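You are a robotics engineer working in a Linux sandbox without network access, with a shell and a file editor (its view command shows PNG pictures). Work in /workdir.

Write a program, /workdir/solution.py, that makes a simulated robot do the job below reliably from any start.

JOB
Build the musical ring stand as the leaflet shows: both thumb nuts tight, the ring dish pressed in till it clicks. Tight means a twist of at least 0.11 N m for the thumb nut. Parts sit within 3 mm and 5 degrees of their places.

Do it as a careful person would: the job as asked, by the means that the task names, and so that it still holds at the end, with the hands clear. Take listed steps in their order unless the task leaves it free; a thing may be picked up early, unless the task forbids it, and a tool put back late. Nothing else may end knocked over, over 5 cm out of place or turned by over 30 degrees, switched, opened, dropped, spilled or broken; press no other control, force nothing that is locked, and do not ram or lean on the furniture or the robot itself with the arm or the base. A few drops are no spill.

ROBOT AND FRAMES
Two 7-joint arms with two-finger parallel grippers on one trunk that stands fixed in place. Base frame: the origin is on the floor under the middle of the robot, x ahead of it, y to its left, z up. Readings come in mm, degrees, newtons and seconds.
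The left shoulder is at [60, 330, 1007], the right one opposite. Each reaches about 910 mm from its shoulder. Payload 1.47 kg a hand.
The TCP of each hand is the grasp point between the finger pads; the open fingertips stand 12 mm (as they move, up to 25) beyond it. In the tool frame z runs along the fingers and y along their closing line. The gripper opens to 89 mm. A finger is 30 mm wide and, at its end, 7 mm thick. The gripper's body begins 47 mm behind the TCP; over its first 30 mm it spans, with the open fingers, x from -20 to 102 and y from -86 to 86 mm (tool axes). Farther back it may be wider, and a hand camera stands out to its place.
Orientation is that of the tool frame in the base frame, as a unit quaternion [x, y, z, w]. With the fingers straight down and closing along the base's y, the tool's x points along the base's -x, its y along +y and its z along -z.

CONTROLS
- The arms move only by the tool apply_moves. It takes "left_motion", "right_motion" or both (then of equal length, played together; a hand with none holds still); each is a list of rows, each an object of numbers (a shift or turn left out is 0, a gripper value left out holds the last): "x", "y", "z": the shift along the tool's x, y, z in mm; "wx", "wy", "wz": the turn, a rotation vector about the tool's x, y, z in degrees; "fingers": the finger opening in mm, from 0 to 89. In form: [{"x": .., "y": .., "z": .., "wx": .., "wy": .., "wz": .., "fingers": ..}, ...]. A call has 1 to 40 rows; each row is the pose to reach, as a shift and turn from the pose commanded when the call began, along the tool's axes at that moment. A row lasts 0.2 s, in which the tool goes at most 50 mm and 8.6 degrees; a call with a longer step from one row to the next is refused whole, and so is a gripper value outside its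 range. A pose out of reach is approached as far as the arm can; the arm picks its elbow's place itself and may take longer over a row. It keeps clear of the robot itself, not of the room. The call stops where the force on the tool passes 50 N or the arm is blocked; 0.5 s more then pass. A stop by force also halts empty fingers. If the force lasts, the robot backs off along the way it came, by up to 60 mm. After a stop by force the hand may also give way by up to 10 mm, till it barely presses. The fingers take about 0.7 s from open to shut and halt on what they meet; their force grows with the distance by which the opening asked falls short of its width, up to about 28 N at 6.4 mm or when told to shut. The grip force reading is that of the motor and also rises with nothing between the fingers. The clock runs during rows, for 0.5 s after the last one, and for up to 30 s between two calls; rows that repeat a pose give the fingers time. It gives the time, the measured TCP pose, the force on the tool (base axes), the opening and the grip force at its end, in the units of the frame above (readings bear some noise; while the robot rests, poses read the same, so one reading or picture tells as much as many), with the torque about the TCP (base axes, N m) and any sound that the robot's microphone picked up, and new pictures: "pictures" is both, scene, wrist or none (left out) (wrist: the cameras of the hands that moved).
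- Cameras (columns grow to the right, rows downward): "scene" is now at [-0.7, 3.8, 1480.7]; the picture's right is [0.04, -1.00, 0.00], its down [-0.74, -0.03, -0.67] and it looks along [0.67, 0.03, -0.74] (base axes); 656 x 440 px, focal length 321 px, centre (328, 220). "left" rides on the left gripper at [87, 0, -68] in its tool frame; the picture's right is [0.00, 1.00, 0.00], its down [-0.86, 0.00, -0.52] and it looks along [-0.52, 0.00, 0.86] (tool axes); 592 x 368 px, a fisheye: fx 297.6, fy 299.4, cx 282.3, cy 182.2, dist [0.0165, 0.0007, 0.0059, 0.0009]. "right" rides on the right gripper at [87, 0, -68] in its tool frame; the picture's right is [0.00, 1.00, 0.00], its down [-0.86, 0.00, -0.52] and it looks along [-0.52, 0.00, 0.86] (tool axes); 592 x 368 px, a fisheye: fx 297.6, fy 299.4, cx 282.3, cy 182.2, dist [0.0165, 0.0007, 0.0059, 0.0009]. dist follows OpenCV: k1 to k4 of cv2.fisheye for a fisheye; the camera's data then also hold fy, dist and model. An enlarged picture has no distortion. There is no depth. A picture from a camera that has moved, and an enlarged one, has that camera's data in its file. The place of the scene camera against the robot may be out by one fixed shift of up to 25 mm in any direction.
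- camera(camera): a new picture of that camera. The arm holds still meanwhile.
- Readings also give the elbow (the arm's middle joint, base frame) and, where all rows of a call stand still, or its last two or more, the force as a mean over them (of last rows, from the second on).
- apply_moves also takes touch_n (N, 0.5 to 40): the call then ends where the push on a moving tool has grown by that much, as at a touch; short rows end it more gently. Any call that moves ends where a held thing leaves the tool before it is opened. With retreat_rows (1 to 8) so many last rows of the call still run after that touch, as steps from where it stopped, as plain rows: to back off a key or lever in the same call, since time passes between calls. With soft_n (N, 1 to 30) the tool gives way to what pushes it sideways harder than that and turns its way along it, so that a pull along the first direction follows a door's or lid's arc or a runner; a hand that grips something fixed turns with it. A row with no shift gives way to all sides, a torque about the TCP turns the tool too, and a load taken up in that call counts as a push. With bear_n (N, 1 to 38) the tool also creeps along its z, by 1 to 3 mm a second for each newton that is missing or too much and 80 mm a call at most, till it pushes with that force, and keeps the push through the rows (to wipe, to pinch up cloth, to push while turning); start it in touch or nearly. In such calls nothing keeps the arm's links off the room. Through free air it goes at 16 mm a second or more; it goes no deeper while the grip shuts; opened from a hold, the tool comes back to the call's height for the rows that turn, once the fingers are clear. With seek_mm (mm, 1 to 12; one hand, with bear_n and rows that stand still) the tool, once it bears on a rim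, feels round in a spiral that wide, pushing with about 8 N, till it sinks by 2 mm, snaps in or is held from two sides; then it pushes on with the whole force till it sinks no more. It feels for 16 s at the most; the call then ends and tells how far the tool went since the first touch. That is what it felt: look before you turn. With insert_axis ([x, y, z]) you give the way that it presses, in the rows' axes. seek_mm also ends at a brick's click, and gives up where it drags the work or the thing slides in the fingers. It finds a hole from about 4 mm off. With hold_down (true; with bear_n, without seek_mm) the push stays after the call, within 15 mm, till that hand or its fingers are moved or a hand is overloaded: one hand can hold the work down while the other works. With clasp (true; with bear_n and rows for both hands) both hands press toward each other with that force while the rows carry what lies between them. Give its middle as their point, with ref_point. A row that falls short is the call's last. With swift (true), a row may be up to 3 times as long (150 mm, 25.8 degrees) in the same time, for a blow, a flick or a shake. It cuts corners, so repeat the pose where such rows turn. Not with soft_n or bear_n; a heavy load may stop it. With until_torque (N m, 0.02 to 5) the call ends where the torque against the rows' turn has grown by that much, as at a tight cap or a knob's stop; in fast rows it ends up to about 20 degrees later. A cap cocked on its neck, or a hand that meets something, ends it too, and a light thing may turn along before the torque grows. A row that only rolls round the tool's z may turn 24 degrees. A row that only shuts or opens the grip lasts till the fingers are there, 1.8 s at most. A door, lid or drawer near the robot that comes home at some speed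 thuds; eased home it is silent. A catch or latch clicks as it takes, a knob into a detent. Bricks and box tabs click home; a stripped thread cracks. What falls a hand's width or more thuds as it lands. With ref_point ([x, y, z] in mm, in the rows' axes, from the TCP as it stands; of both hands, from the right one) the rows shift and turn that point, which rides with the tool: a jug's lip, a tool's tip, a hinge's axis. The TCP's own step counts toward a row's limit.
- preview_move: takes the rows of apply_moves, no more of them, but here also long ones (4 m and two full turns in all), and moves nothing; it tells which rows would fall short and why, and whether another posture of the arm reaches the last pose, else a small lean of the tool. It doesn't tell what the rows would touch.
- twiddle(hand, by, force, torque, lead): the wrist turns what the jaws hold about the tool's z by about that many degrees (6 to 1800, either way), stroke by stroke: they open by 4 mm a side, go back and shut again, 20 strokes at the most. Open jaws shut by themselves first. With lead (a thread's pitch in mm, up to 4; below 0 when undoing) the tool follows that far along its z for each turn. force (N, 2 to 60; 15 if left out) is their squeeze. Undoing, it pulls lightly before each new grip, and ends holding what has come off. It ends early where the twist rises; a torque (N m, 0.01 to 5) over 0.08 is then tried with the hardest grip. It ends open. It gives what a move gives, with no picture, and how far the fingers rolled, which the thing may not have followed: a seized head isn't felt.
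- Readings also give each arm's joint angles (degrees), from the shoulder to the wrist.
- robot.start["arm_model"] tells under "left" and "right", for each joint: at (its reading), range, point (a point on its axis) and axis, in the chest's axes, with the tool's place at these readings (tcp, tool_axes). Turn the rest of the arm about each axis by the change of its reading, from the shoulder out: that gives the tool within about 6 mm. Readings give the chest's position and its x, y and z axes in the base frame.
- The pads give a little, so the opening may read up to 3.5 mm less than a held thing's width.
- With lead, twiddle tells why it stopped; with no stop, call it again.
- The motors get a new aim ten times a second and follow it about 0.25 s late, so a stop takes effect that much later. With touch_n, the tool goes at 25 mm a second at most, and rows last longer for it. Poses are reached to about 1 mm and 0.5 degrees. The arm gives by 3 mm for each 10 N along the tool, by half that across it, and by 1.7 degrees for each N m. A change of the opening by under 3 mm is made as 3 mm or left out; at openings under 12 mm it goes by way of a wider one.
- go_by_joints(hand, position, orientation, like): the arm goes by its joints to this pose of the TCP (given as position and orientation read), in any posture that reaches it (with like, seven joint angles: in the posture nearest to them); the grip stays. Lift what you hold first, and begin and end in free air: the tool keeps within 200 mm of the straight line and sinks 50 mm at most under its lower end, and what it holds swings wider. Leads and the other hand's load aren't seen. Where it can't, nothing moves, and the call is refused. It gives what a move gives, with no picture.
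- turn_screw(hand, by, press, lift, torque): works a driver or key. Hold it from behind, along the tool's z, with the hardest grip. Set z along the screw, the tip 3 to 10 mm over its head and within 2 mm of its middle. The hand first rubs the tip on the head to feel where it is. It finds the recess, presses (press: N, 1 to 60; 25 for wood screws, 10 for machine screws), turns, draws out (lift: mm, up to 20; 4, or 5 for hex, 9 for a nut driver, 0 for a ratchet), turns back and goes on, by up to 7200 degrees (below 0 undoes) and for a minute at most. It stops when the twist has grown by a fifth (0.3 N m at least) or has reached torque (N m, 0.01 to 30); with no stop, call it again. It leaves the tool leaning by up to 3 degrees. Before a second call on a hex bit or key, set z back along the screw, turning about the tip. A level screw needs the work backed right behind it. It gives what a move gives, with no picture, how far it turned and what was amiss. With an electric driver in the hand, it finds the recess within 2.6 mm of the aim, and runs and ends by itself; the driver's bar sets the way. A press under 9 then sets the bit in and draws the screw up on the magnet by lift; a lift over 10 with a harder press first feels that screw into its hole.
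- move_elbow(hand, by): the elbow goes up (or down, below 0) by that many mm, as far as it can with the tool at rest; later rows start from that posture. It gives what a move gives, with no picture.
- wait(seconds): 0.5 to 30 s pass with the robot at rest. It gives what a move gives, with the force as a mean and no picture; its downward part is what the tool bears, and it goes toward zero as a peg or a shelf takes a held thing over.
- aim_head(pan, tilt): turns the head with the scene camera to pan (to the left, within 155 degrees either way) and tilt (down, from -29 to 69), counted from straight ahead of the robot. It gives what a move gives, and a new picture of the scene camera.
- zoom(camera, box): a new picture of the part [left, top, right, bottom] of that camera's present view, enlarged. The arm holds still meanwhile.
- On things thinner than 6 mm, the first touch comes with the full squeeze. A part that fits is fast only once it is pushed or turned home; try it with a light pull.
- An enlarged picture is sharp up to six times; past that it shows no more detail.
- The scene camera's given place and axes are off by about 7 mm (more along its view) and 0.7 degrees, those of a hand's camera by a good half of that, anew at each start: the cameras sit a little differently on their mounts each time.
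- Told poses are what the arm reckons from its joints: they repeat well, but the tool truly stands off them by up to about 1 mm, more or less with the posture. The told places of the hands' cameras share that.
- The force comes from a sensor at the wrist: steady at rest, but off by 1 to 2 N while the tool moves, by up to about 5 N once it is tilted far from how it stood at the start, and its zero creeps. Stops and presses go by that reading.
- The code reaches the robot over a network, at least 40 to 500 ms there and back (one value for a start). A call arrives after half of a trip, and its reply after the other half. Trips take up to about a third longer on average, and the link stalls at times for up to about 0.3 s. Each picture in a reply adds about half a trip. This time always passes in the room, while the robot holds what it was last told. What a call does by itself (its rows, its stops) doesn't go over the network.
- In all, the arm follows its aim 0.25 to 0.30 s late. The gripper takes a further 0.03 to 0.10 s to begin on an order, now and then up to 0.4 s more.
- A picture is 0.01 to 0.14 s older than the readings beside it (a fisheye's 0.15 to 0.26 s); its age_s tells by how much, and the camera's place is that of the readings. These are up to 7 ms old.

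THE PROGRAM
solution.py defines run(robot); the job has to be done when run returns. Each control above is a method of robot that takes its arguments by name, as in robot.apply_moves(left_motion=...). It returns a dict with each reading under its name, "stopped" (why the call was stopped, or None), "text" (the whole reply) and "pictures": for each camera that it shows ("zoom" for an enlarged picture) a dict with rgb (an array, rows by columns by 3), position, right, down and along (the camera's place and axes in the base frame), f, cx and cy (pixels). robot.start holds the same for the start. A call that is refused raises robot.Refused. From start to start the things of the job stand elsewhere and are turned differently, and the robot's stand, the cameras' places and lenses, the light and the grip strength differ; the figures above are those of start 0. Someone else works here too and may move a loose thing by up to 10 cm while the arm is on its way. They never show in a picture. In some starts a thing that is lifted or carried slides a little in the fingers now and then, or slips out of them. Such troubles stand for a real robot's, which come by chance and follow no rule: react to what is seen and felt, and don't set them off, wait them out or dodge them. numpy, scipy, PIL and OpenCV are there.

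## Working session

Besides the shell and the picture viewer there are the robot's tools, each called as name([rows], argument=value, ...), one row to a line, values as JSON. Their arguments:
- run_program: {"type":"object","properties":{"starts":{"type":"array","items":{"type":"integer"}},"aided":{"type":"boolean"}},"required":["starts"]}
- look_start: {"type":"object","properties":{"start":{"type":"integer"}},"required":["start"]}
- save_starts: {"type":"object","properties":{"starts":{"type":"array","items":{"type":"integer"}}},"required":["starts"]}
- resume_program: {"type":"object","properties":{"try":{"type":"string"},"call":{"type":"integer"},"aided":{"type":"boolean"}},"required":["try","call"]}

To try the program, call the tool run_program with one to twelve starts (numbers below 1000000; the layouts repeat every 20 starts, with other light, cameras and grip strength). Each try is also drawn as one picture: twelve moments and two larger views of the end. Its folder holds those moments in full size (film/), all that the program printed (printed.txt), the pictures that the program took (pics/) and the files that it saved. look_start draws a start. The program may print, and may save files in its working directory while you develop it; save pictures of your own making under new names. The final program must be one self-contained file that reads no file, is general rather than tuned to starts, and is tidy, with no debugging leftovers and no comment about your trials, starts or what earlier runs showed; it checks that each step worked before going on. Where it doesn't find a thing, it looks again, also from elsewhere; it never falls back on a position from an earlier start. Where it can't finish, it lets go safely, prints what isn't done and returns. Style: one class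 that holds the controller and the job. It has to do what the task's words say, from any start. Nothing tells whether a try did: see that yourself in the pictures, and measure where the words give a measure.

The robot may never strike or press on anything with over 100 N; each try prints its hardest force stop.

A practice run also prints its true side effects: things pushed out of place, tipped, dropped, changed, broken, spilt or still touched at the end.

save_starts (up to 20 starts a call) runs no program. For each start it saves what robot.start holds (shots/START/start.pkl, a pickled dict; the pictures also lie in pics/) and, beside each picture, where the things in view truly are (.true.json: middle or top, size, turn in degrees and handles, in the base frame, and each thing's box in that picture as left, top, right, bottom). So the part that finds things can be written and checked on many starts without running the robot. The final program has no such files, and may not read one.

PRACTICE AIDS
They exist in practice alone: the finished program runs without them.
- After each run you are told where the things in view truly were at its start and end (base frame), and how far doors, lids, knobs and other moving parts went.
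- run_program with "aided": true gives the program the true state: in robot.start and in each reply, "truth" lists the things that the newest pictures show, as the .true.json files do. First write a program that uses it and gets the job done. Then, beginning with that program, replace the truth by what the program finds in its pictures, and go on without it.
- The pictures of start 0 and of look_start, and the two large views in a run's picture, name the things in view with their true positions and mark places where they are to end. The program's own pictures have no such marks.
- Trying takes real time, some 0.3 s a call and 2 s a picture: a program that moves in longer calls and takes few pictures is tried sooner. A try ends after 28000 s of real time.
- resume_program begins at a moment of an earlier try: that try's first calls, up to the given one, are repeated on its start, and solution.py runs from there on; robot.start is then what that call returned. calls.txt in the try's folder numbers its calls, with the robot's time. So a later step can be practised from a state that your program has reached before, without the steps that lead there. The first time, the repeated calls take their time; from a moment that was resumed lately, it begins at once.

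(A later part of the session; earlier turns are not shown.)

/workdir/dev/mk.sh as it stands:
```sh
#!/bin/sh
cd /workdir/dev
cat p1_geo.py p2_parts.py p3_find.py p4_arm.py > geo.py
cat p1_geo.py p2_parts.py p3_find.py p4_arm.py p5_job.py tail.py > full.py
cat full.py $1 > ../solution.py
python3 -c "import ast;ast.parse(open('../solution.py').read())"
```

```bash
cd /workdir; sed -n 1,370p dev/p5_job.py
```

```text
CELL = 2.0
MAP_CORNER, MAP_SIZE = np.array([200.0, -800.0]), (500, 800)
COVER_HEIGHT = PLINTH_TOP + PILLAR_BODY
GAPE = 11
THREAD = 5.2
TWIST = 0.16
SEATS = {
    "movement": ([flat(0, 0, PLINTH_TOP)], SIDES, 13),
    "nut": ([flat(x, 0, PLINTH_TOP + EAR + THREAD) for x in STUDS], ROUND, 4),
    "pillar": ([flat(x, y, PLINTH_TOP - TENON) for x, y in CORNERS], (0, 90, 180, 270), TENON),
    "long pane": ([flat(0, y, PLINTH_TOP) for y in (-43, 43)], SIDES, PILLAR_BODY),
    "short pane": ([flat(x, 0, PLINTH_TOP, 90) for x in (-58, 58)], SIDES, PILLAR_BODY),
    "cover": ([flat(0, 0, COVER_HEIGHT)], SIDES, 13),
    "dish": ([flat(0, 0, PLINTH_TOP + 7.4)], range(0, 360, 15), COVER_HEIGHT + 22 - PLINTH_TOP - 7.4),
}
SMALL = ["movement", "nut 1", "nut 2", "dish"]
ORDER = ["movement", "nut 1", "nut 2", *RACKS["pillar holder"], *RACKS["pane holder"], "cover", "dish"]


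def cells(points):
    """The cells of the height map that hold the points."""
    index = ((points[..., :2] - MAP_CORNER) / CELL).astype(int)
    return np.clip(index[..., 0], 0, MAP_SIZE[0] - 1), np.clip(index[..., 1], 0, MAP_SIZE[1] - 1)


def widened(heights, margin):
    return cv2.dilate(heights, cv2.getStructuringElement(cv2.MORPH_ELLIPSE, (2 * round(margin / CELL) + 1,) * 2))


def headroom(heights, poses, points):
    """For each pose, the least height of the points over the map."""
    rooms = []
    for some in np.array_split(poses.astype(np.float32), len(poses) // 200 + 1):
        world = points.astype(np.float32) @ some[:, :3, :3].transpose(0, 2, 1) + some[:, None, :3, 3]
        rooms.append((world[..., 2] - heights[cells(world)]).min(axis=1))
    return np.concatenate(rooms)


def arm_headroom(heights, arm, joints):
    """For each row of joint angles, the least height of the wrist and the forearm over the map."""
    elbow, wrist = np.moveaxis(forward(arm, joints)[1][:, (3, 5)], 1, 0)
    points = np.stack([wrist, 0.7 * wrist + 0.3 * elbow])
    return (points[..., 2] - 62 - widened(heights, 55)[cells(points)]).min(axis=0)


def surface(shape):
    return np.vstack([shape["edges"][::2, :3], shape["faces"][::2, :3]])


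def gap_between(one, other):
    """How far two poses differ, in mm and degrees."""
    step = untwist(inv(one) @ other)
    return norm(step[:3]), norm(step[3:])


class RingStandBuilder:
    """Drives the robot and builds the stand. A step that goes wrong raises RuntimeError and is tried afresh."""

    def __init__(self, robot):
        self.robot = robot
        self.state = dict(robot.start)
        chest = frame(self.state["chest position"], np.transpose(self.state["chest axes"]))
        self.arms = {hand: {"at": arm["at"], "range": np.array(arm["range"]), "point": apply(chest, arm["point"]),
                            "axis": np.array(arm["axis"]) @ chest[:3, :3].T,
                            "tool": chest @ frame(arm["tcp"], np.transpose(arm["tool_axes"]))}
                     for hand, arm in self.state["arm_model"].items()}
        self.aim = {hand: self.tool(hand) for hand in HANDS}
        self.lenses = {hand: self.state["pictures"][hand] for hand in HANDS}
        self.mounts = {hand: MOUNT for hand in HANDS}
        self.whites = {}
        self.table_corner = np.array([330.0, -600.0])
        self.surroundings = np.full(MAP_SIZE, TABLE, np.float32)
        self.loose = {}
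        self.seated = {}
        self.held = None
        self.worker = "right"

    # Moving

    def call(self, control, **arguments):
        reply = getattr(self.robot, control)(**arguments)
        self.state.update({"heard": None, **reply})
        return reply

    def tool(self, hand):
        return frame(self.state[hand + "_position"], Rotation.from_quat(self.state[hand + "_orientation"]).as_matrix())

    def follow(self, hand, waypoints, step=45.0, hold=0, fingers=None, **options):
        """Takes the tool through the poses. Tells whether it came to the last of them."""
        path, last = [], self.aim[hand]
        for pose in waypoints:
            change = untwist(inv(last) @ pose)
            count = int(np.ceil(max(norm(change[:3]) / step, norm(change[3:]) / 7.5, 0.01)))
            path += [last @ twist(change * (k + 1) / count) for k in range(count)]
            last = pose
        path += [last] * hold
        for first in range(0, len(path), 22):
            steps = [untwist(inv(self.aim[hand]) @ pose) for pose in path[first:first + 22]]
            if not self.play(hand, steps, fingers, **options):
                return False
        return True

    def play(self, hand, steps, fingers=None, **options):
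        """Plays rows of shifts and turns, and keeps track of the commanded pose. Tells whether all were played."""
        rows = [dict(zip(("x", "y", "z", "wx", "wy", "wz"), step.tolist())) for step in steps]
        if fingers is not None and not self.holds(hand):
            rows[0]["fingers"] = float(fingers)
        stopped = self.call("apply_moves", **{hand + "_motion": rows}, **options)["stopped"]
        goal = self.aim[hand] @ twist(steps[-1])
        shift, swing = gap_between(goal, self.tool(hand))
        arrived = not stopped and shift < 12 + 0.6 * norm(self.state[hand + "_ft_force"]) and swing < 4
        self.aim[hand] = goal if arrived else self.tool(hand)
        self.check_hold(hand)
        return arrived

    def correct_aim(self, hand, tool):
        """Draws the tracked command toward where the resting tool is, allowing for the arm's coarse steps."""
        error, coarseness = untwist(inv(self.aim[hand]) @ tool), np.repeat((0.5, 0.25), 3)
        self.aim[hand] = self.aim[hand] @ twist(error - np.clip(error, -coarseness, coarseness) / 2)

    def roll(self, hand, angle, step=20.0, **options):
        steps = np.linspace(np.zeros(6), np.r_[np.zeros(5), angle], int(abs(angle) / step) + 2)
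        return self.play(hand, [*steps[1:], steps[-1]], **options)

    def grip(self, hand, opening):
        self.call("apply_moves", **{hand + "_motion": [{"fingers": float(min(opening, 89))}]})

    def holds(self, hand):
        return bool(self.held) and self.held["hand"] == hand

    def check_hold(self, hand):
        if self.holds(hand) and self.state[hand + "_opening"] + 1 < 0.5 * self.held["width"]:
            name, self.held = self.held["name"], None
            raise RuntimeError(f"the {name} slipped out of the fingers")

    def swing_to(self, hand, pose):
        """Goes to a pose by the joints, into a posture that leaves them room."""
        joints = solve(self.arms[hand], pose[None])[0][0]
        self.call("go_by_joints", hand=hand, position=pose[:3, 3].tolist(), like=joints.tolist(),
                  orientation=Rotation.from_matrix(pose[:3, :3]).as_quat().tolist())
        self.aim[hand] = pose if gap_between(pose, self.tool(hand))[0] < 4 else self.tool(hand)
        self.check_hold(hand)

    def travel(self, hand, goal, fingers=None):
        """Takes the tool to a pose, over all that is in the way, turning it as the arm's joints would."""
        arm, start = self.arms[hand], self.aim[hand]
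        now, end = np.array(self.state[hand + "_joint angles"]), solve(arm, goal[None])[0][0]
        shares = np.linspace(0, 1, 41)[:, None]
        path = forward(arm, now + shares * (end - now))[0]
        path[:, :3, 3] = start[:3, 3] + shares * (goal[:3, 3] - start[:3, 3])
        path[0], path[-1] = start, goal
        shape = hand_shape(round(max(fingers or 0, self.state[hand + "_opening"])))
        points = [shape["fine"], shape["coarse"]]
        if self.holds(hand):
            points.append(apply(self.held["pose"], surface(model(self.held["name"]))))
        heights = np.maximum(widened(self.height_map(foreign=False), 20), self.surroundings)
        joints, strain = solve(arm, path)
        lacking = np.maximum(12 - headroom(heights, path, np.vstack(points)),
                             -arm_headroom(self.height_map(), arm, joints) * np.isfinite(strain))
        cruise = (path[:, 2, 3] + lacking)[lacking > 0].max(initial=0)
        path[:, 2, 3] = np.maximum(path[:, 2, 3], cruise)
        count = np.clip(np.ceil(max(norm(goal[:3, 3] - start[:3, 3]) / 42, np.abs(end - now).max() / 12)), 2, 40)
        waypoints = list(path[np.linspace(0, 40, int(count) + 1).round().astype(int)])
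        if not self.follow(hand, [waypoints[0], *waypoints, waypoints[-1], goal], hold=2, fingers=fingers):
            self.follow(hand, [raised(self.aim[hand], max(0, TABLE + 260 - self.aim[hand][2, 3]))])
            self.swing_to(hand, raised(goal, max(0, TABLE + 200 - goal[2, 3])))
            if not self.follow(hand, [goal], hold=2, fingers=fingers):
                raise RuntimeError(f"the {hand} hand could not get to its place")

    def park(self, hand):
        """Takes a hand to its own side, from where its camera looks at the work."""
        pose = frame((500, 370 * HANDS[hand], TABLE + 290), downward(-90 * HANDS[hand], -15))
        if gap_between(self.aim[hand], pose)[0] > 5:
            self.travel(hand, pose, fingers=89)

    # Seeing

    def parts(self):
        """The pose of each part whose place is known."""
        poses = {**self.loose, **{name: self.loose["plinth"] @ seat for name, seat in self.seated.items()
                                  if "plinth" in self.loose}}
        if self.held:
            poses[self.held["name"]] = self.aim[self.held["hand"]] @ self.held["pose"]
        return poses

    def looks_of(self, name):
        """A part's model; that of the plinth takes in all that is built onto it."""
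        if name != "plinth" or not self.seated:
            return model(name)
        pieces = [(model(name), np.eye(4))] + [(model(other), seat) for other, seat in self.seated.items()]
        return {**model(name), **joined(pieces), "rests": [(model(name)["rests"][0][0], 360)]}

    def picture(self, hand, points, margin, least=0.0):
        """An enlarged picture of the points from a hand's camera, with a margin and a least width in mm."""
        lens = self.lenses[hand]
        local = apply(inv(self.aim[hand] @ self.mounts[hand]), points)
        aside = norm(local[:, :2], axis=1)
        pixels = local[:, :2] * (lens["f"] * np.arctan2(aside, local[:, 2]) / np.maximum(aside, 1e-6))[:, None]
        middle = (pixels.max(axis=0) + pixels.min(axis=0)) / 2 + (lens["cx"], lens["cy"])
        size = np.array(lens["rgb"].shape[1::-1])
        scale = lens["f"] / norm(local, axis=1).mean()
        half = np.clip(max(np.ptp(pixels, axis=0).max() / 2 + margin * scale, least * scale / 2), 45, 160)
        middle = np.clip(middle, (half, 30), size - (half, 30))
        tall = min(half, middle[1], size[1] - middle[1])
        box = np.r_[middle - (half, tall), middle + (half, tall)].round().astype(int).tolist()
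        shot = self.call("zoom", camera=hand, box=box)["pictures"]["zoom"]
        told = Rotation.from_matrix(np.transpose([shot["right"], shot["down"], shot["along"]])).as_matrix()
        tool = frame(shot["position"], told) @ inv(MOUNT)
        self.correct_aim(hand, tool)
        image = cv2.GaussianBlur(shot["rgb"].astype(np.float32), (0, 0), 0.8)
        grain = np.median(np.hypot(*(norm(cv2.Sobel(image, cv2.CV_32F, dx, 1 - dx, scale=0.125), axis=2) for dx in (0, 1))))
        if hand not in self.whites:
            red, green, blue = np.moveaxis(image, 2, 0)
            self.whites[hand] = np.median(image[(green > 60) & (red - blue < 0.33 * red)], axis=0)
        hands = [(hand_shape(round(self.state[side + "_opening"]), side != hand), tool if side == hand else self.aim[side], 1.5)
                 for side in HANDS]
        return {"hand": hand, "tool": tool, "camera": tool @ self.mounts[hand], "f": shot["f"],
                "centre": np.array([shot["cx"], shot["cy"]]) - 0.5, "image": image / np.float32(np.clip(grain, 0.8, 2.5)),
                "colours": colour_maps(image, self.whites[hand]), "edge maps": {}, "hands": hands, "screens": hands}

    def screened(self, view, *apart):
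        """The view with all known parts but some as things that may hide others."""
        apart += tuple(self.seated) if "plinth" in apart else ()
        parts = [(model(name), pose, 0.4) for name, pose in self.parts().items() if name not in apart]
        return {**view, "screens": view["hands"] + parts}

    def calibrate(self, hand):
        """Finds how the camera sits on its hand, from the look of the fingers."""
        views = []
        for opening in (89, 50, 20):
            self.grip(hand, opening)
            shape = fingers_shape(self.state[hand + "_opening"])
            view = self.picture(hand, apply(self.aim[hand], shape["edges"][:, :3]), 11)
            views.append({**view, "camera": MOUNT, "screens": [], "shape": shape})
        pose = sweep(shape, [np.eye(4)], views[-1:], grid(12, 0.5, *MOUNT[:3, :2].T), 0.6)[0]
        pose, _ = fit(None, pose, views, (2, 2, 4, 0, 0, 0), 3, MOUNT)
        pose, share = fit(None, pose, views, (4, 4, 4, 1, 1, 1), 2, pose @ MOUNT)
        if share < 0.35:
            raise RuntimeError(f"the {hand} camera does not show its fingers")
        self.mounts[hand] = inv(pose) @ MOUNT

    def overview(self, hand, x, y):
        """A picture straight down on a piece of the table."""
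        self.travel(hand, camera_over(x, y, 490, 28), fingers=89)
        return self.picture(hand, ring(275, TABLE, x + 20, y), 0)

    def survey(self, offset=(0, 0)):
        """Finds every part that is not yet built in, and the room about them."""
        views = []
        for hand, side in HANDS.items():
            self.park(other_hand(hand))
            views += [self.overview(hand, 620 + offset[0], y * side + offset[1]) for y in (125, 375)]
        self.loose, missing = {}, []
        for name in LOOSE:
            if name not in self.parts() and name not in self.seated and not self.detect(name, views):
                missing.append(name)
            if name in RACKS and name in self.loose:
                missing += self.read_rack(name, views)
            if name == "pillar holder":
                self.find_table_corner(views)
        missing = [name for name in missing if name in LOOSE or not self.detect(name, views)]
        if missing:
            raise RuntimeError("not found: " + ", ".join(missing))
        self.map_surroundings(views)

    def detect(self, name, views):
        """Searches the views for a part in any of its ways of resting."""
        kind, best = self.looks_of(name), (0.85, None)
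        bounds = self.table_corner - 30, (930, 540)
        places = [lead for view in views for lead in leads(kind, self.screened(view, name), bounds)] if kind["rests"] else []
        for _, place, view in sorted(places, key=lambda lead: -lead[0])[:16]:
            best = max(best, search(kind, view, place), key=lambda entry: entry[0])
            if best[0] > 1.1:
                break
        if best[1] is not None:
            self.loose[name] = best[1]
        return best[1] is not None

    def read_rack(self, rack, views):
        """Finds which way round a holder stands and which of its parts are in it. Gives the names of the others."""
        view = min(views, key=lambda view: norm(view["camera"][:2, 3] - self.loose[rack][:2, 3]))
        view, trials = self.screened(view), []
        for yaw in SIDES:
            holder = self.loose[rack] @ flat(0, 0, 0, yaw)
            trials.append((holder, {name: fit(model(name), holder @ slot, [view], (1, 1, 0.5, 0, 0, 1), 2)
                                    for name, slot in RACKS[rack].items() if name not in self.parts()}))
        self.loose[rack], found = max(trials, key=lambda trial: sum(share for _, share in trial[1].values()))
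        self.loose.update({name: pose for name, (pose, share) in found.items() if share > 0.4})
        return [name for name in found if name not in self.loose]

    def find_table_corner(self, views):
        views = [self.screened(view) for view in views]
        front = table_edge(views, 0, range(560, 330, -2), (-280, 400))
        right = table_edge(views, 1, range(-260, -640, -2), (500, 900))
        self.table_corner = np.array([front or 330, right or -600])

    def map_surroundings(self, views):
        """Notes what stands behind and beside the parts (the leaflet, other work) as walls to keep off."""
        marks = np.zeros(MAP_SIZE, np.uint8)
        for view in views:
            edges = outlines(view)[:2].sum(axis=0) * unexplained(self.screened(view), 10) > 0.8
            labels, _ = ndimage.label(edges, np.ones((3, 3)))
            rows, columns = np.nonzero(edges & (np.bincount(labels.ravel())[labels] > 40))
            marks[cells(on_level(view, np.c_[columns, rows], TABLE))] = 1
        x, y = MAP_CORNER[:, None, None] + CELL * np.indices(MAP_SIZE)
        behind = np.maximum.accumulate(marks * (x > 780) * (y > self.table_corner[1] + 25), axis=0) | (x > 960)
        beside = np.maximum.accumulate(marks * (y > 500) * (x > self.table_corner[0] + 25), axis=1) | (y > 660)
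        leaning = np.minimum(behind * 20 + 5 * CELL * np.cumsum(behind, axis=0), 280)
        self.surroundings = widened(np.float32(TABLE + np.maximum(leaning, beside * 150)), 6)
        nearest = np.min([apply(pose, model(name)["middle"])[:2] for name, pose in self.loose.items()], axis=0)
        self.table_corner = np.where(self.table_corner == (330, -600), nearest - 20, self.table_corner)

    def refine(self, name, view):
        """Fits a part that rests where it was last seen, or else near there. Tells whether it is in view."""
        kind, pose, view = self.looks_of(name), self.loose[name], self.screened(view, name)
        racked = name not in LOOSE and pose[2, 2] > 0.9
        lean = 1.5 if racked else 0
        axes = pose if racked else frame(apply(pose, kind["middle"]))
        swivel = 0 if kind_of(name) == "nut" and abs(pose[2, 2]) > 0.9 else 3
        pose, share = locate(kind, pose, [view], (3, 3, 0.5, lean, lean / 3, swivel), axes)
        best = (share + 0.4 * colour_agreement(kind, pose, view), pose)
        if best[0] < 0.9 and not racked:
            for _, place, _ in leads(kind, view, (pose[:2, 3] - 150, pose[:2, 3] + 150))[:3]:
                best = max(best, search(kind, view, place), key=lambda entry: entry[0])
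        if best[0] > 0.7:
            self.loose[name] = best[1]
        return best[0] > 0.7

    def look(self, hand, name):
        view = self.picture(hand, apply(self.loose[name], model(name)["corners"]), 18, 160)
        if not self.refine(name, view):
            raise RuntimeError(f"the {name} is not where it was")

    def stereo(self, hand, name, pose):
        """Pictures of the plinth and of a part near a pose from both hands, made to agree on where the plinth is."""
        other = other_hand(hand)
        stand = self.looks_of("plinth")
        points = np.vstack([apply(self.loose["plinth"], stand["corners"]), apply(pose, model(name)["corners"])])
        far, near = (self.picture(side, points, 8) for side in (other, hand))
        if not self.refine("plinth", far):
            raise RuntimeError("the plinth is not where it was")
        from_far = self.loose["plinth"]
        from_near, share = locate(stand, from_far, [self.screened(near, "plinth")], (2, 2, 0.5, 0, 0, 0.4), from_far)
        if share > 0.5:
            self.loose["plinth"] = from_near
            far["camera"] = from_near @ inv(from_far) @ far["camera"]
        return [self.screened(view, name) for view in (near, far)]

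    def gauge_held(self):
        """Measures the plinth, and how the held part sits in the fingers."""
        hand, name = self.held["hand"], self.held["name"]
        views = self.stereo(hand, name, self.parts()[name])
        tool = views[0]["tool"]
        pose = tool @ self.held["pose"]
        pose, share = locate(model(name), pose, views, (3, 0.7, 3, 1, 4, 1.9), pose @ self.held["contact"])
        if share < 0.4:
            raise RuntimeError(f"the {name} does not sit in the fingers as it should")
        self.held["pose"] = inv(tool) @ pose

    # Planning

    def height_map(self, *apart, foreign=True):
        """How high things stand over each cell of the table, leaving out some parts and the one in the hand."""
        heights = self.surroundings.copy() if foreign else np.full(MAP_SIZE, TABLE, np.float32)
        solids = [apply(pose, corners) for name, pose in self.parts().items() for corners in model(name)["solids"]
                  if name not in apart and not (self.held and self.held["name"] == name)]
        layer = np.zeros_like(heights)
        for corners in sorted(solids, key=lambda corners: corners[:, 2].max()):
```

```bash
cd /workdir; sed -n 370,700p dev/p5_job.py
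```

```text
        for corners in sorted(solids, key=lambda corners: corners[:, 2].max()):
            cv2.fillConvexPoly(layer, cv2.convexHull(np.int32(np.c_[cells(corners)][:, ::-1])), corners[:, 2].max())
        return np.maximum(heights, layer)

    def rate(self, name, poses, grasps, rise=0.0):
        """The cost of each grasp of a part at each of the poses, for each hand; infinite where it can't be done."""
        heights = self.height_map(name)
        fine, coarse = widened(heights, 3), widened(heights, 7)
        tools = poses[:, None] @ np.array([grasp["pose"] for grasp in grasps])
        room = np.full(tools.shape[:2], -1.0)
        for k, grasp in enumerate(grasps):
            opening = min(89, round(grasp["width"]) + GAPE)
            shape, closed = hand_shape(opening), backed(tools[:, k], fingertip(opening) - fingertip(grasp["width"]))
            free = headroom(fine, closed, shape["fine"]) > 1
            room[free, k] = np.minimum(*(headroom(coarse, backed(tools[free, k], back), shape["coarse"]) for back in (0, 30))) - 4
        costs = np.full((*room.shape, len(HANDS)), np.inf)
        for k, hand in enumerate(HANDS):
            arm, chosen = self.arms[hand], tools[room > 0]
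            joints, strain = solve(arm, chosen)
            strain = np.maximum(strain, solve(arm, raised(chosen, rise) if rise else hovering(chosen), joints)[1])
            strain[arm_headroom(heights, arm, joints) < 0] = np.inf
            across = np.maximum(0, -HANDS[hand] * chosen[:, 1, 3]) / 300
            like_other_view = np.maximum(0, -HANDS[hand] * chosen[:, 1, 0] - 0.5) * 2 * (rise > 0)
            costs[room > 0, k] = strain + across + like_other_view + 2 / (room[room > 0] + 3)
        return costs + np.array([grasp["cost"] for grasp in grasps])[:, None] / 2

    def free_places(self, name, reserved=None):
        """Resting poses for a part, spread over the free parts of the table."""
        kind, heights = model(name), self.height_map(name)
        if reserved is not None:
            cv2.fillConvexPoly(heights, cv2.convexHull(np.int32(np.c_[cells(reserved)][:, ::-1])), TABLE + 40)
        x, y = MAP_CORNER[:, None, None] + CELL * np.indices(MAP_SIZE)
        heights[(x < self.table_corner[0] + 20) | (y < self.table_corner[1] + 20)] = TABLE + 300
        merit = np.minimum(CELL * ndimage.distance_transform_edt(heights <= TABLE), 80)
        merit = np.where((merit > 22) & (x < 720), merit - np.hypot(x - 520, y) / 10, -np.inf)
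        poses = []
        for _ in range(12):
            best = np.unravel_index(merit.argmax(), MAP_SIZE)
            if np.isfinite(merit[best]):
                poses += [flat(x[best], y[best], 0, yaw) @ rest for rest, _ in kind["rests"][:2] for yaw in ROUND]
                merit[np.hypot(x - x[best], y - y[best]) < 60] = -np.inf
        poses = np.array(poses).reshape(-1, 4, 4)
        return poses[headroom(widened(heights, 10), poses, surface(kind)) > -0.5]

    def route(self, name, goals, penalties, rise, final=True, reserved=None):
        """The first transfer (hand, grasp, pose, whether that is a goal) on the cheapest way to one of the goals."""
        grasps = GRASPS[kind_of(name)]
        start = self.rate(name, self.loose[name][None], grasps)[0]
        poses, costs = goals, self.rate(name, goals, grasps, rise) + np.reshape(penalties, (-1, 1, 1))
        if final:
            costs[:, [not grasp["final"] for grasp in grasps]] = np.inf
        if (start + costs).min() > 3.5 and name != "plinth":
            places = self.free_places(name, reserved)
            rates, between = self.rate(name, places, grasps), np.full((len(places), 1, 1), np.inf)
            for _ in range(3):
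                onward = np.concatenate([costs, rates + between]).min(axis=0)
                between = 2.5 + (rates + onward).min(axis=(1, 2), keepdims=True, initial=np.inf)
            poses, costs = np.concatenate([goals, places]), np.concatenate([costs, rates + between])
        best = np.unravel_index((start + costs).argmin(), costs.shape)
        if not np.isfinite((start + costs)[best]):
            return None
        return list(HANDS)[best[2]], grasps[best[1]], poses[best[0]], best[0] < len(goals)

    # Handling

    def take(self, name, hand, grasp):
        """Picks a part up. Tells False if a close look shows it so far off that the plan no longer holds."""
        self.park(other_hand(hand))
        planned = self.loose[name]
        self.travel(hand, hovering(planned @ grasp["pose"]), fingers=min(89, grasp["width"] + GAPE))
        self.look(hand, name)
        shift, swing = gap_between(planned, self.loose[name])
        if shift > 8 or swing > 8:
            return False
        tool = self.loose[name] @ grasp["pose"]
        self.follow(hand, [backed(tool, 45), backed(tool, 32)], hold=1)
        self.follow(hand, [backed(tool, 4)], step=5, touch_n=5)
        if gap_between(self.aim[hand], tool)[0] < 6:
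            self.follow(hand, [tool], step=2, hold=1, touch_n=4)
        if gap_between(self.aim[hand], tool)[0] > 2.5:
            self.follow(hand, [backed(tool, 45), hovering(tool)])
            raise RuntimeError(f"something is in the way of the fingers at the {name}")
        self.grip(hand, 0)
        if not 0.5 * grasp["width"] < self.state[hand + "_opening"] + 1 < grasp["width"] + 4:
            self.let_go(hand, grasp["width"])
            raise RuntimeError(f"the fingers missed the {name}")
        self.held = {"name": name, "hand": hand, "width": grasp["width"], "pose": inv(grasp["pose"]),
                     "contact": grasp["contact"], "origin": self.loose.pop(name), "grasp": grasp}
        self.follow(hand, [raised(self.aim[hand], 22)], step=7)
        return True

    def let_go(self, hand, width):
        self.held = None
        self.grip(hand, width + GAPE)
        clear = raised(backed(self.aim[hand], 30), 6)
        self.follow(hand, [clear], step=10)
        self.follow(hand, [raised(backed(clear, 15), 50)], hold=2)

    def lower(self, hand, goal, force=4.0):
        """Lowers the tool till it touches, at most a little past the goal. Gives how far above the goal it ends."""
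        if self.aim[hand][2, 3] < goal[2, 3] + 4 or self.follow(hand, [raised(goal, 3)], step=4, touch_n=force):
            self.follow(hand, [raised(goal, -2.5)], step=1.2, hold=1, touch_n=force)
        return self.tool(hand)[2, 3] - goal[2, 3]

    def set_down(self, pose):
        hand, name, width = (self.held[key] for key in ("hand", "name", "width"))
        goal = pose @ inv(self.held["pose"])
        self.travel(hand, raised(goal, 14))
        self.lower(hand, goal, 3)
        self.loose[name] = pose
        self.let_go(hand, width)
        self.look(hand, name)

    def put_back(self):
        if self.held:
            self.set_down(self.held["origin"])

    def bring(self, name, goals, penalties=0.0, rise=0.0, final=True, reserved=None):
        """Gets a part into a hand that can take it to one of the goals, by way of the table if need be."""
        if self.held and self.held["name"] == name and self.held["grasp"]["final"] >= final:
            costs = self.rate(name, goals, [self.held["grasp"]], rise)[:, 0, list(HANDS).index(self.held["hand"])]
            if np.isfinite(costs).any():
                return goals[costs.argmin()]
        self.put_back()
        for _ in range(8):
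            plan = self.route(name, goals, penalties, rise, final, reserved)
            if plan is None:
                if reserved is None and self.make_room(name):
                    continue
                break
            hand, grasp, pose, arrives = plan
            if self.take(name, hand, grasp):
                if arrives:
                    return pose
                self.set_down(pose)
        raise RuntimeError(f"found no way to handle the {name}")

    def put_aside(self, name, reserved):
        """Moves a part to a free place outside the reserved outline."""
        places = self.free_places(name, reserved)
        self.set_down(self.bring(name, places, 2.5 * (places[:, 2, 2] < 0.9), final=False, reserved=reserved))

    def make_room(self, name):
        """Moves the nearest small part away from one that is hemmed in. Tells whether there was one."""
        middles = {other: apply(pose, model(other)["middle"]) for other, pose in self.loose.items()}
        reserved = ring(130, TABLE, *middles[name][:2])
        for distance, other in sorted((norm(middles[other] - middles[name]), other) for other in SMALL if other in middles):
            if 0 < distance < 125 and self.route(other, self.free_places(other, reserved), 0, 0, False, reserved):
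                self.put_aside(other, reserved)
                return True
        return False

    # The job

    def reach_to(self, poses):
        """How far poses lie from the farther shoulder."""
        return np.max([norm(poses[..., :2, 3] - arm["point"][0][:2], axis=-1) for arm in self.arms.values()], axis=0)

    def place_plinth(self):
        """Brings the plinth to where both arms can work on it, after clearing small parts from there."""
        now = self.loose["plinth"]
        small = [name for name in SMALL if name in self.loose]
        goals = np.array([frame((x, y, TABLE), turn(Z, yaw) @ now[:3, :3]) for yaw in range(-90, 90, 15)
                          for x in range(400, 700, 12) for y in range(-150, 151, 12)])
        points = np.vstack([box(-75, 75, -60, 60, 0, 0), grid(100, 6)[(np.abs(grid(100, 6)) <= (75, 60, 0)).all(axis=1)]])
        outlines = goals[:, None, :2, 3] + points[:8, :2] @ goals[:, :2, :2].transpose(0, 2, 1)
        fixed = self.height_map("plinth", *small)
        goals = goals[(outlines > self.table_corner + 12).all(axis=(1, 2)) & (headroom(widened(fixed, 14), goals, points) > -1)]
        blocking = {name: headroom(widened(self.height_map(*(set(self.loose) - {name})), 36), goals, points) < -1
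                    for name in small}
        costs = (np.maximum(self.reach_to(goals), 585) + 0.03 * norm(goals[:, :2, 3] - now[:2, 3], axis=1)
                 + 8 * (1 - goals[:, :3, 0] @ now[:3, 0]) + sum(blocked * (5 if "nut" in name else 25) for name, blocked in blocking.items())
                 + 12 * (headroom(widened(fixed, 35), goals, points) < -1))
        if self.reach_to(now) < max(620, costs.min(initial=np.inf)):
            return
        best = costs.argmin()
        reserved = apply(goals[best], box(-100, 100, -85, 85, 0, 0))
        for name in small:
            if blocking[name][best]:
                self.put_aside(name, reserved)
        self.set_down(self.bring("plinth", goals[best][None], rise=60))

    def open_seats(self, name):
        """The places in the plinth's frame where a part may still go, in each of its turns."""
        seats, yaws, _ = SEATS[kind_of(name)]
        taken = [pose[:2, 3] for other, pose in self.seated.items() if kind_of(other) == kind_of(name)]
        return np.array([seat @ flat(0, 0, 0, yaw) for seat in seats for yaw in yaws
                         if all(norm(seat[:2, 3] - spot) > 10 for spot in taken)])

    def tool_at(self, seat):
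        """The pose of the tool that puts the held part on a seat."""
        return self.loose["plinth"] @ seat @ inv(self.held["pose"])

    def line_up(self, seat, height):
        """Brings the held part to a height straight over its seat, going by both hands' cameras."""
        hand = self.held["hand"]
        for _ in range(4):
            self.gauge_held()
            goal = raised(self.tool_at(seat), height)
            shift, swing = gap_between(self.aim[hand], goal)
            level = raised(goal, max(0, self.aim[hand][2, 3] - goal[2, 3]))
            self.follow(hand, [level, level, goal], step=25, hold=2)
            if shift < 2 and swing < 1.5:
                return
        raise RuntimeError(f"the {self.held['name']} does not come to rest over its place")

    def build_in(self, name):
        """Puts a part in its place, makes it fast if it is a nut or the dish, and checks how it sits."""
        if name not in self.seated:
            self.seated[name], self.worker = self.put_in(name), self.held["hand"]
            if name == "dish":
                self.press_home(self.worker)
            if kind_of(name) != "nut":
                self.let_go(self.worker, self.held["width"])
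            self.held = None
        if kind_of(name) == "nut":
            self.screw_down(self.worker, name)
            self.let_go(self.worker, 21)
        self.inspect(self.worker, name)

    def put_in(self, name):
        """Takes a part to a seat and lowers it into that, a little to the side after each landing on a rim."""
        entry, plinth = SEATS[kind_of(name)][2], self.loose["plinth"]
        seat = inv(plinth) @ self.bring(name, plinth @ self.open_seats(name), rise=entry + 25)
        hand = self.held["hand"]
        self.park(other_hand(hand))
        self.travel(hand, raised(self.tool_at(seat), self.looks_of("plinth")["corners"][:, 2].max() + 12 - seat[2, 3]))
        for x, y in ((0, 0), (0, 0), (1, 1), (-1, -1), (1, -1), (-1, 1)):
            self.line_up(seat @ flat(x, y, 0), entry + 4)
            goal = self.tool_at(seat @ flat(x, y, 0))
            if self.lower(hand, goal, 8) < np.clip(entry / 2, 2.3, 6):
                return seat
            self.follow(hand, [raised(self.aim[hand], goal[2, 3] + entry + 4 - self.aim[hand][2, 3])], step=10, hold=2)
        raise RuntimeError(f"the {name} does not go in")

    def press_home(self, hand):
        """Presses the dish down, a little harder each time, till it clicks."""
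        start, idle = self.aim[hand], self.state[hand + "_ft_force"][2]
        for _ in range(14):
            self.follow(hand, [raised(self.aim[hand], -2)], hold=1)
            clicked = any(sound in str(self.state["heard"]) for sound in ("snap", "click"))
            if clicked or self.state[hand + "_ft_force"][2] - idle > 34:
                break
        self.follow(hand, [raised(start, -1.5)], step=4, hold=1)
        if not clicked:
            raise RuntimeError("the dish does not click")

    def regrip_nut(self, hand, name):
        """Opens the fingers, winds the wrist back, measures the nut and takes it again. Gives the idle twist."""
        arm = self.arms[hand]
        self.grip(hand, 21 + GAPE)
        self.roll(hand, -135 - self.state[hand + "_joint angles"][6] * (arm["axis"][6] @ arm["tool"][:3, 2]))
        view = self.picture(hand, apply(self.loose["plinth"], model("plinth")["corners"]), 8)
        if not self.refine("plinth", view):
            raise RuntimeError("the plinth is not where it was")
        pose, share = fit(model(name), self.parts()[name], [self.screened(view, name)], (0, 0, 2, 0, 0, 0), 2)
        if share < 0.3:
            raise RuntimeError(f"the {name} is not on its stud")
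        self.seated[name] = inv(self.loose["plinth"]) @ pose
        yaw = np.degrees(np.arctan2(*-self.aim[hand][1::-1, 0]))
        self.follow(hand, [frame(apply(pose, (0, 0, 19 + fingertip(21))), downward(yaw))], hold=3)
        idle = self.state[hand + "_ft_torque"][2]
        self.grip(hand, 0)
        return idle

    def screw_down(self, hand, name):
        """Runs a nut down its stud and tightens it, pressing all the while so that the plinth can't turn along."""
        for _ in range(24):
            idle = self.regrip_nut(hand, name)
            self.follow(hand, [raised(self.aim[hand], -1.7)])
            if not self.roll(hand, 270, 15, until_torque=0.09) and self.seated[name][2, 3] < PLINTH_TOP + EAR + 1.6:
                if self.tighten(hand, self.regrip_nut(hand, name)):
                    return
        raise RuntimeError(f"the {name} does not get tight")

    def tighten(self, hand, idle):
        """Turns the gripped nut by small steps. Tells whether it took the twist that makes it tight."""
        self.follow(hand, [raised(self.aim[hand], -2.3)], hold=1)
        peak = 0.0
        for _ in range(30):
            self.roll(hand, 2)
            now = self.state[hand + "_ft_torque"][2] - idle
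            peak = max(peak, now)
            if now >= TWIST or now < peak - 0.03 > 0.1:
                return True
        return False

    def inspect(self, hand, name):
        """Checks that a part sits in its place."""
        views = self.stereo(hand, name, self.parts()[name])
        seat = self.parts()[name]
        pose, share = fit(model(name), seat, views, (2, 2, 3, 2, 2, 2), 3)
        shift, swing = gap_between(seat, pose)
        if share < 0.4 or shift > 2.8 or swing > 4.5:
            raise RuntimeError(f"the {name} does not sit in its place")

    def get_ready(self):
        """Turns the hands so that their fingers show against the table, and calibrates the cameras."""
        for hand in ("right", "left"):
            self.swing_to(hand, camera_over(600, 220 * HANDS[hand], 420, 50))
        for hand in HANDS:
            self.follow(hand, [], hold=2)
            self.calibrate(hand)

    def lift_hands(self):
        for hand in HANDS:
            self.follow(hand, [raised(self.aim[hand], max(0, TABLE + 200 - self.aim[hand][2, 3]))])

    def persist(self, step, *arguments):
        """Does a step. After a mishap it looks over the table anew, each time from elsewhere, and tries again."""
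        for attempt in range(4):
            try:
                if attempt:
                    self.lift_hands()
                if attempt or not self.loose:
                    self.survey(turn(Z, 140 * attempt) @ (40 * min(attempt, 1), 0, 0))
                if attempt % 3 == 2:
                    self.put_back()
                return step(*arguments)
            except (RuntimeError, self.robot.Refused) as mishap:
                print(f"Trouble: {mishap}.")
        raise RuntimeError("too many mishaps")
```

```bash
cd /workdir; cat dev/tail.py dev/x1.py dev/x2.py dev/off.py dev/ed.py; cat dev/devv.py
```

```text
# ---- development only ----
import pickle, os, time, traceback, sys
np.set_printoptions(precision=2, suppress=True, linewidth=170)
_fit, _locate = fit, locate
LAST = {}
_print = print
def print(*a, **k):
    with open('log.txt', 'a') as f: _print(*a, **k, file=f)
    if not k: _print(f"[{LAST.get('n')}]", *a)
def fit(shape, pose, views, spread, reach=4.0, axes=None):
    out = _fit(shape, pose, views, spread, reach, axes)
    LAST['fit'] = (shape, out[0], views, out[1], pose)
    return out
def locate(shape, pose, views, spread, axes):
    out = _locate(shape, pose, views, spread, axes)
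    LAST['fit'] = (shape, out[0], views, out[1], pose)
    return out
class Dev(RingStandBuilder):
    n = 0; pics = 0; verbose = True
    def log(s, *a):
        with open('log.txt', 'a') as f: _print(f"[{s.n} {s.state['t']:.0f}s]", *a, file=f)
    def call(s, control, **kw):
        r = super().call(control, **kw); s.n += 1; LAST['n'] = s.n
        if control == 'zoom':
            s.raw = r['pictures']['zoom']['rgb']
        elif r.get('stopped') or control in ('twiddle',) or r.get('heard') or 'seek_mm' in kw:
            h = kw.get('hand') or ('left' if 'left_motion' in kw else 'right')
            extra = {k: (v[:70] if k == 'stopped' else v) for k, v in r.items() if not k.startswith(('left', 'right', 'chest', 'head', 'pictures', 'text', 'truth', 'stopped in')) and k != 't' and v is not None}
            if ('changed by as much' in str(r.get('stopped')) or 'torque grew' in str(r.get('stopped'))) and len(extra) == 1: return r
            s.log(' ', control, h, str(extra)[:400], 'F', r.get(h + '_ft_force'), 'T', r.get(h + '_ft_torque'), 'w', r.get(h + '_opening'))
        return r
    def picture(s, *a):
        v = super().picture(*a); v['rgb'] = s.raw; v['n'] = s.n
        if not hasattr(s, 'offline'):
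            d = {k: getattr(s, k) for k in ('aim', 'mounts', 'whites', 'loose', 'seated', 'held', 'table_corner')}
            d['state'] = {k: x for k, x in s.state.items() if k.endswith(('opening', 'position', 'orientation', 'angles'))}
            with open('snaps.pkl', 'ab') as f: pickle.dump((s.n, a[0], d), f)
        return v
    def draw(s, tag, views, items):
        ims = []
        for v in views:
            im = np.ascontiguousarray(v['rgb'][:, :, ::-1])
            for name, pose in items:
                for u, w in visible_edges(s.looks_of(name), pose, s.screened(v, name))[1]:
                    cv2.circle(im, (int(u * 16), int(w * 16)), 10, (255, 255, 0), -1, cv2.LINE_AA, 4)
            ims.append(im)
        cv2.imwrite(f"o{s.n:04d}_{tag.replace(' ', '')}.jpg", np.hstack(ims), [cv2.IMWRITE_JPEG_QUALITY, 88])
    def stereo(s, hand, name, pose):
        s.views = super().stereo(hand, name, pose); s.pshare = LAST['fit'][3]; s.pdiff = untwist(inv(LAST['fit'][4]) @ LAST['fit'][1])
        return s.views
    def gauge_held(s):
        before = s.held['pose']; name = s.held['name']
        try: super().gauge_held()
        finally:
            if hasattr(s, 'views'):
                c = before @ s.held['contact']
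                s.log('  gauge', name, f"share {LAST['fit'][3]:.2f} plinth {s.pshare:.2f}", s.pdiff[[0, 1, 2, 5]], 'inhand', untwist(inv(c) @ s.held['pose'] @ s.held['contact']), 'aim-cam', untwist(inv(s.aim[s.held['hand']]) @ s.views[0]['tool']))
                s.draw('gauge' + name, s.views, [('plinth', s.loose['plinth']), (name, LAST['fit'][1])])
    def inspect(s, hand, name):
        try: super().inspect(hand, name)
        finally:
            s.log('  inspect', name, f"{LAST['fit'][3]:.2f}", untwist(inv(LAST['fit'][4]) @ LAST['fit'][1]))
            s.draw('inspect' + name, s.views, [('plinth', s.loose['plinth']), (name, LAST['fit'][1])])
    def refine(s, name, view):
        before = s.loose[name]; ok = super().refine(name, view); s.rshare = LAST['fit'][3]
        if name != 'plinth' or not ok or sys._getframe(1).f_code.co_name == 'look':
            s.log('  look', name, ok, f'{s.rshare:.2f}', np.array(gap_between(before, s.loose[name])))
            s.draw('look' + name, [view], [(name, s.loose[name])])
        return ok
    def route(s, name, *a, **k):
        t0 = time.time(); p = super().route(name, *a, **k)
        if p is None: s.log('route', name, None)
        else:
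            tl = lambda P: np.array([*P[:3, 3], np.degrees(np.arctan2(P[1, 0], P[0, 0])), np.degrees(np.arcsin(np.clip(P[2, 0], -1, 1)))]).round()
            s.log('route', name, p[0], 'pick', tl(s.loose[name] @ p[1]['pose']), 'place', tl(p[2] @ p[1]['pose']), 'w', p[1]['width'], p[3], f'{time.time() - t0:.1f}s')
        return p
    def press_home(s, hand):
        s.save('prepress'); z = s.tool(hand)[2, 3]; super().press_home(hand); s.log('  pressed', round(s.tool(hand)[2, 3] - z, 1))
    def put_in(s, name):
        if name in ('cover', 'dish'): s.save('pre' + name)
        return super().put_in(name)
    def lower(s, hand, goal, force=4.0):
        d = super().lower(hand, goal, force); s.log('  lower', round(d, 1), s.state[hand + '_ft_force']); return d
    def grip(s, hand, opening):
        super().grip(hand, opening)
        if opening == 0 and sys._getframe(1).f_code.co_name == 'take': s.log('  grip', s.state[hand + '_opening'], s.state[hand + '_finger_force'], s.state[hand + '_ft_force'], untwist(inv(sys._getframe(1).f_locals['tool']) @ s.tool(hand))[:3])
    def swing_to(s, hand, pose):
        if s.loose: s.log('  swing', hand, s.state[hand + '_joint angles'], pose[:3, 3], getattr(s, 'last_short', None))
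        super().swing_to(hand, pose)
    def calibrate(s, hand):
        try: super().calibrate(hand)
        finally: s.log('cal', hand, f"{LAST['fit'][3]:.2f}", untwist(inv(MOUNT) @ s.mounts[hand]))
    def regrip_nut(s, hand, name):
        r = super().regrip_nut(hand, name); print(f" z{s.seated[name][2, 3]:.1f}", end=''); return r
    def roll(s, hand, angle, *a, **k):
        r = super().roll(hand, angle, *a, **k)
        if angle == 2: print(f" T{s.state[hand + '_ft_torque'][2]:.2f}/F{s.state[hand + '_ft_force'][2]:.0f}", end='')
        return r
    def play(s, hand, steps, *a, **k):
        goal = s.aim[hand] @ twist(steps[-1]); ok = super().play(hand, steps, *a, **k)
        if not ok and not k: s.log('  short', hand, goal[:3, 3], s.tool(hand)[:3, 3], np.array(gap_between(goal, s.tool(hand))), s.state[hand + '_joint angles'], str(s.state['stopped'])[:150])
        return ok
    def map_surroundings(s, views):
        super().map_surroundings(views)
        s.draw('survey', views, list(s.parts().items()))
        s.log('survey', s.table_corner, {n: p[:2, 3].round().tolist() for n, p in s.loose.items() if n in LOOSE})
    KEEP = ('aim', 'lenses', 'mounts', 'whites', 'table_corner', 'surroundings', 'loose', 'seated', 'held', 'arms', 'n')
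    def save(s, tag):
        d = {k: getattr(s, k) for k in s.__dict__ if k not in ('robot', 'views', 'raw', 'state')}
        d['state'] = {k: v for k, v in s.state.items() if k != 'pictures'}
        pickle.dump(d, open(f"s{s.n:04d}_{tag.replace(' ', '')}.pkl", 'wb')); s.log('=== saved', tag)
    @classmethod
    def load(c, robot, path):
        s = c.__new__(c); s.__dict__.update(pickle.load(open(path, 'rb'))); s.robot = robot
        return s
def run(robot):
    b=Dev(robot)
    try:
        b.get_ready(); b.persist(b.place_plinth); b.save('plinth')
        for n in ORDER: b.persist(b.build_in,n); b.save(n)
        for h in HANDS: b.park(h)
        print('DONE')
    except Exception: print(traceback.format_exc()[-500:])
def run(robot):
    b=Dev.load(robot,'/workdir/runs/023_start17/s0529_prepress.pkl')
    try:
        h='left'
        for k in range(9):
            b.follow(h,[raised(b.aim[h],-1.6)],hold=1)
            t=b.state['text'].split('\n')
            print(k,b.tool(h)[2,3],b.state[h+'_ft_force'],[l for l in t if not l.startswith(('left','right','chest','head','t:'))])
        print([k for k in b.state if not k.startswith(('left','right'))])
        b.let_go(h,16); b.seated['dish']=flat(0,0,28.4); b.inspect(h,'dish')
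    except Exception: traceback.print_exc(file=sys.stdout)
"""offline replay of vision: b=load(run,n) ; v=view(b,run,n)"""
from full import *
import json,glob
from PIL import Image
from mont import mont
def pic(run,n):
    run=R(run); calls=[int(l.split()[0]) for l in open(run+'/calls.txt') if l.split()[-1]=='zoom']
    pics=sorted(glob.glob(run+'/pics/*_zoom.png'),key=lambda f:int(f.split('/')[-1].split('_')[0]))
    return pics[calls.index(n)-len(calls)]
class Fake:
    Refused=KeyError
    def __init__(s,run): s.run=run; s.queue=[]
    def zoom(s,camera,box):
        f=pic(s.run,s.queue.pop(0)); p=json.load(open(f[:-3]+'json')); p['rgb']=np.array(Image.open(f).convert('RGB'))
        return {'pictures':{'zoom':p}}
def snaps(run):
    out={}
    with open(run+'/snaps.pkl','rb') as f:
        while True:
            try: n,h,d=pickle.load(f); out[n]=(h,d)
            except EOFError: return out
def R(run): return run if '/' in run else glob.glob(f'/workdir/runs/{run}*')[0]
def load(run,n,queue=()):
    run=R(run); saves=sorted(glob.glob(run+'/s0*.pkl')); early=[f for f in saves if int(f.split('/')[-1][1:5])<=n] or saves[:1]
    b=Dev.load(Fake(run),early[-1]); b.offline=True
    if os.path.exists(run+'/snaps.pkl'):
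        d=snaps(run)[n][1]; st=d.pop('state'); b.__dict__.update(d); b.state.update(st)
    b.robot.queue=list(queue) or [n]; b.n=n-1
    os.makedirs('/tmp/off',exist_ok=True); os.chdir('/tmp/off')
    return b
def view(run,n):
    b=load(run,n); h=snaps(R(run))[n][0]
    return b,b.picture(h,ring(10,TABLE,600,0),0)
class F:
    def __init__(s,p): s.p='/workdir/dev/'+p; s.s=open(s.p).read()
    def rep(s,a,b,n=1):
        assert a in s.s, 'MISSING: '+a
        s.s=s.s.replace(a,b) if n==0 else s.s.replace(a,b,n); return s
    def between(s,a,b,new):
        i=s.s.index(a); j=s.s.index(b,i); s.s=s.s[:i]+new+s.s[j:]; return s
    def save(s): open(s.p,'w').write(s.s)
from geo import *
import pickle,json,glob
from mont import mont
np.set_printoptions(precision=2,suppress=True,linewidth=160)
def mkview(l,corr=np.eye(4)):
    p=l['pic']; h=l['hand']
    cam=frame(p['position'],Rotation.from_matrix(np.array([p['right'],p['down'],p['along']]).T).as_matrix())
    tool=frame(l['st'][h+'_position'],Rotation.from_quat(l['st'][h+'_orientation']).as_matrix())
    rgb=p['rgb'].astype(np.float32)
    w=l['st'][h+'_opening']; tip=25.3-54.5+np.sqrt(54.5**2-(w/2-9.5)**2)
    fing=build_shape([(box(-15,15,s*w/2,s*(w/2+7),tip-45,tip),0) for s in (1,-1)]+[(box(-15,15,s*w/2,s*(w/2+15),tip-60,tip-11),0) for s in (1,-1)],spacing=50)
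    return dict(told=cam,camera=cam@corr,f=p['f'],centre=np.array([p['cx'],p['cy']])-0.5,image=cv2.GaussianBlur(rgb,(0,0),0.8),rgb=p['rgb'],screens=[(fing,tool,4.0)],tool=tool,hand=h,w=w)
def overlay(view,items,scale=2,crop=None):
    im=cv2.resize(view['rgb'],None,fx=scale,fy=scale,interpolation=cv2.INTER_CUBIC); allp=[]
    for shape,pose in items:
        _,px,_=visible_edges(shape,pose,view); allp.append(px)
        for u,v in (px+0.5)*scale-0.5: cv2.circle(im,(int(u*16),int(v*16)),12,(0,255,255),-1,cv2.LINE_AA,4)
    if crop:
        px=np.vstack(allp); a=np.maximum(0,(px.min(0)-crop)*scale).astype(int); b=((px.max(0)+crop)*scale).astype(int)
        im=im[a[1]:b[1],a[0]:b[0]]
    return im
def truth(s):
    seen={}
    for c in ('scene','left','right'):
        for t in json.load(open(f'/workdir/shots/{s%20}/pics/000_{c}.true.json'))['things']: seen[(t['name'],tuple(t['centre']))]=t
    return list(seen.values())
def tr(s,name): return [t for t in truth(s) if t['name']==name]
def dimfit(make,dims,pose,views,spread,rounds=5,reach=2.5,fixed=(),pernoise=0.4,cal=None):
    """fit dims + pose + per-view shifts (+ per hand calibration)"""
    from scipy.spatial import cKDTree
    keys=[k for k in dims if k not in fixed]; d0=np.array([dims[k] for k in keys],float); nd=len(keys)
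    hands=sorted({v['hand'] for v in views}) if cal is not None else []
    x=np.zeros(nd+6+3*len(views)+6*len(hands)); spread=np.array(spread,float); cache={}
    def unpack(x):
        key=tuple(x[:nd])
        if key not in cache: cache[key]=make({**dims,**dict(zip(keys,d0+x[:nd]))})
        vs=[]
        for i,v in enumerate(views):
            c=v['camera']
            if hands: j=nd+6+3*len(views)+6*hands.index(v['hand']); c=v['told']@twist(x[j:j+6]*[4,4,4,.4,.4,.4])
            vs.append({**v,'camera':frame(x[nd+6+3*i:nd+9+3*i]*pernoise)@c})
        return cache[key],pose@twist(x[nd:nd+6]*spread),vs
    for r in range(rounds):
        sh,P,vs=unpack(x); obs=[]
        for v in vs:
            pts,px,n=visible_edges(sh,P,v); span=max(2,reach*(0.55**r)*v['f']/norm(P[:3,3]-v['camera'][:3,3]))
            g,s=match_edges(v,px,n,span); ok=s>4
            obs.append((pts[ok],px[ok]+g[ok,None]*n[ok],n[ok],span))
        memo={}
        def res(x):
            sh2,P2,vs=unpack(x); out=[]
            for i,(v,(pts,px,n,span)) in enumerate(zip(vs,obs)):
                k=(id(sh2),i)
                if k not in memo:
                    if sh2 is sh: memo[k]=pts
                    else:
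                        e0=sh['edges'][cKDTree(sh['edges'][:,:3]).query(pts)[1]]; e=sh2['edges']
                        f=lambda e:np.c_[e[:,:3],3*np.abs(e[:,3:6]),3*(e[:,6:9]+e[:,9:12])]
                        e=e[cKDTree(f(e)).query(f(e0))[1]]
                        memo[k]=e[:,:3]+e[:,3:6]*((pts-e[:,:3])*e[:,3:6]).sum(1)[:,None]
                out.append(((project(v,apply(P2,memo[k]))-px)*n).sum(1)/(0.3*span))
            return np.r_[np.concatenate(out),x[nd:]*2,x[:nd]*0.3]
        for it in range(3):
            r0=res(x); J=np.stack([(res(x+0.02*e)-r0)/0.02 for e in np.eye(len(x))],1)
            m=len(r0)-len(x); st=np.zeros(len(x))
            for k in range(6):
                w=np.ones(len(r0)); w[:m]=1/(1+(r0+J@st)[:m]**2)
                st=-np.linalg.solve((J.T*w)@J,(J.T*w)@r0)
            x=x+st
    sh,P,vs=unpack(x)
    info=dict(med=np.median(np.abs(res(x)[:m]))*0.6,shifts=x[nd+6:nd+6+3*len(views)].reshape(-1,3)*pernoise,cal={h:x[nd+6+3*len(views)+6*j:][:6]*[4,4,4,.4,.4,.4] for j,h in enumerate(hands)})
    return {**dims,**dict(zip(keys,(d0+x[:nd]).round(2).tolist()))},sh,P,vs,info
NOM=frame((87,0,-68),turn(Y,-31.2)@turn(Z,90))
def plate(x0,x1,y0,y1,z0,z1,r):
    a=np.radians(np.linspace(0,90,6)); pts=[]
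    for y in (y0,y1):
        pts+=[(x1-r+r*np.cos(t),y,z1-r+r*np.sin(t)) for t in a]+[(x1,y,z0)]
        pts+=[(x0+r-r*np.cos(t),y,z1-r+r*np.sin(t)) for t in a]+[(x0,y,z0)]
    return np.array(pts)
def tipz(w): return 25.3-54.5+np.sqrt(54.5**2-(w/2-9.5)**2)
def prep(v,white=None):
    if white is None:
        px=v['image'].reshape(-1,3); px=px[(px[:,1]>70)&((px[:,0]-px[:,2])/(px[:,0]+1)<0.3)]; white=np.median(px,0)
    v['colours']=colour_maps(v['image'],white.astype(np.float32)); v['edge maps']={}; v['white']=white
    return v
```

```bash
cd /workdir; sed -i '/^GAPE = 11$/d' dev/p5_job.py; sh dev/mk.sh x1.py; ls -t /tmp/*.py | head -20; ls runs | tail -30; nproc; free -g
```

```text
/tmp/t.py
/tmp/c4.py
/tmp/c3.py
/tmp/c2.py
/tmp/c1.py
/tmp/s1.py
/tmp/f2.py
/tmp/f1.py
/tmp/lay.py
006_start7
006_start8
007_start1
007_start17
007_start2
008_start0
009_start0
009_start1
010_start1
011_start1
012_start1
013_start1
014_start1
015_start1
016_start1
017_start1
018_start1
019_start1
020_start1
021_start1
022_start2
023_start17
023_start2
024_start17
025_start0
025_start10
025_start3
025_start5
025_start7
025_start8
2
               total        used        free      shared  buff/cache   available
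Mem:               3           0           3           0           0           3
Swap:              0           0           0
```

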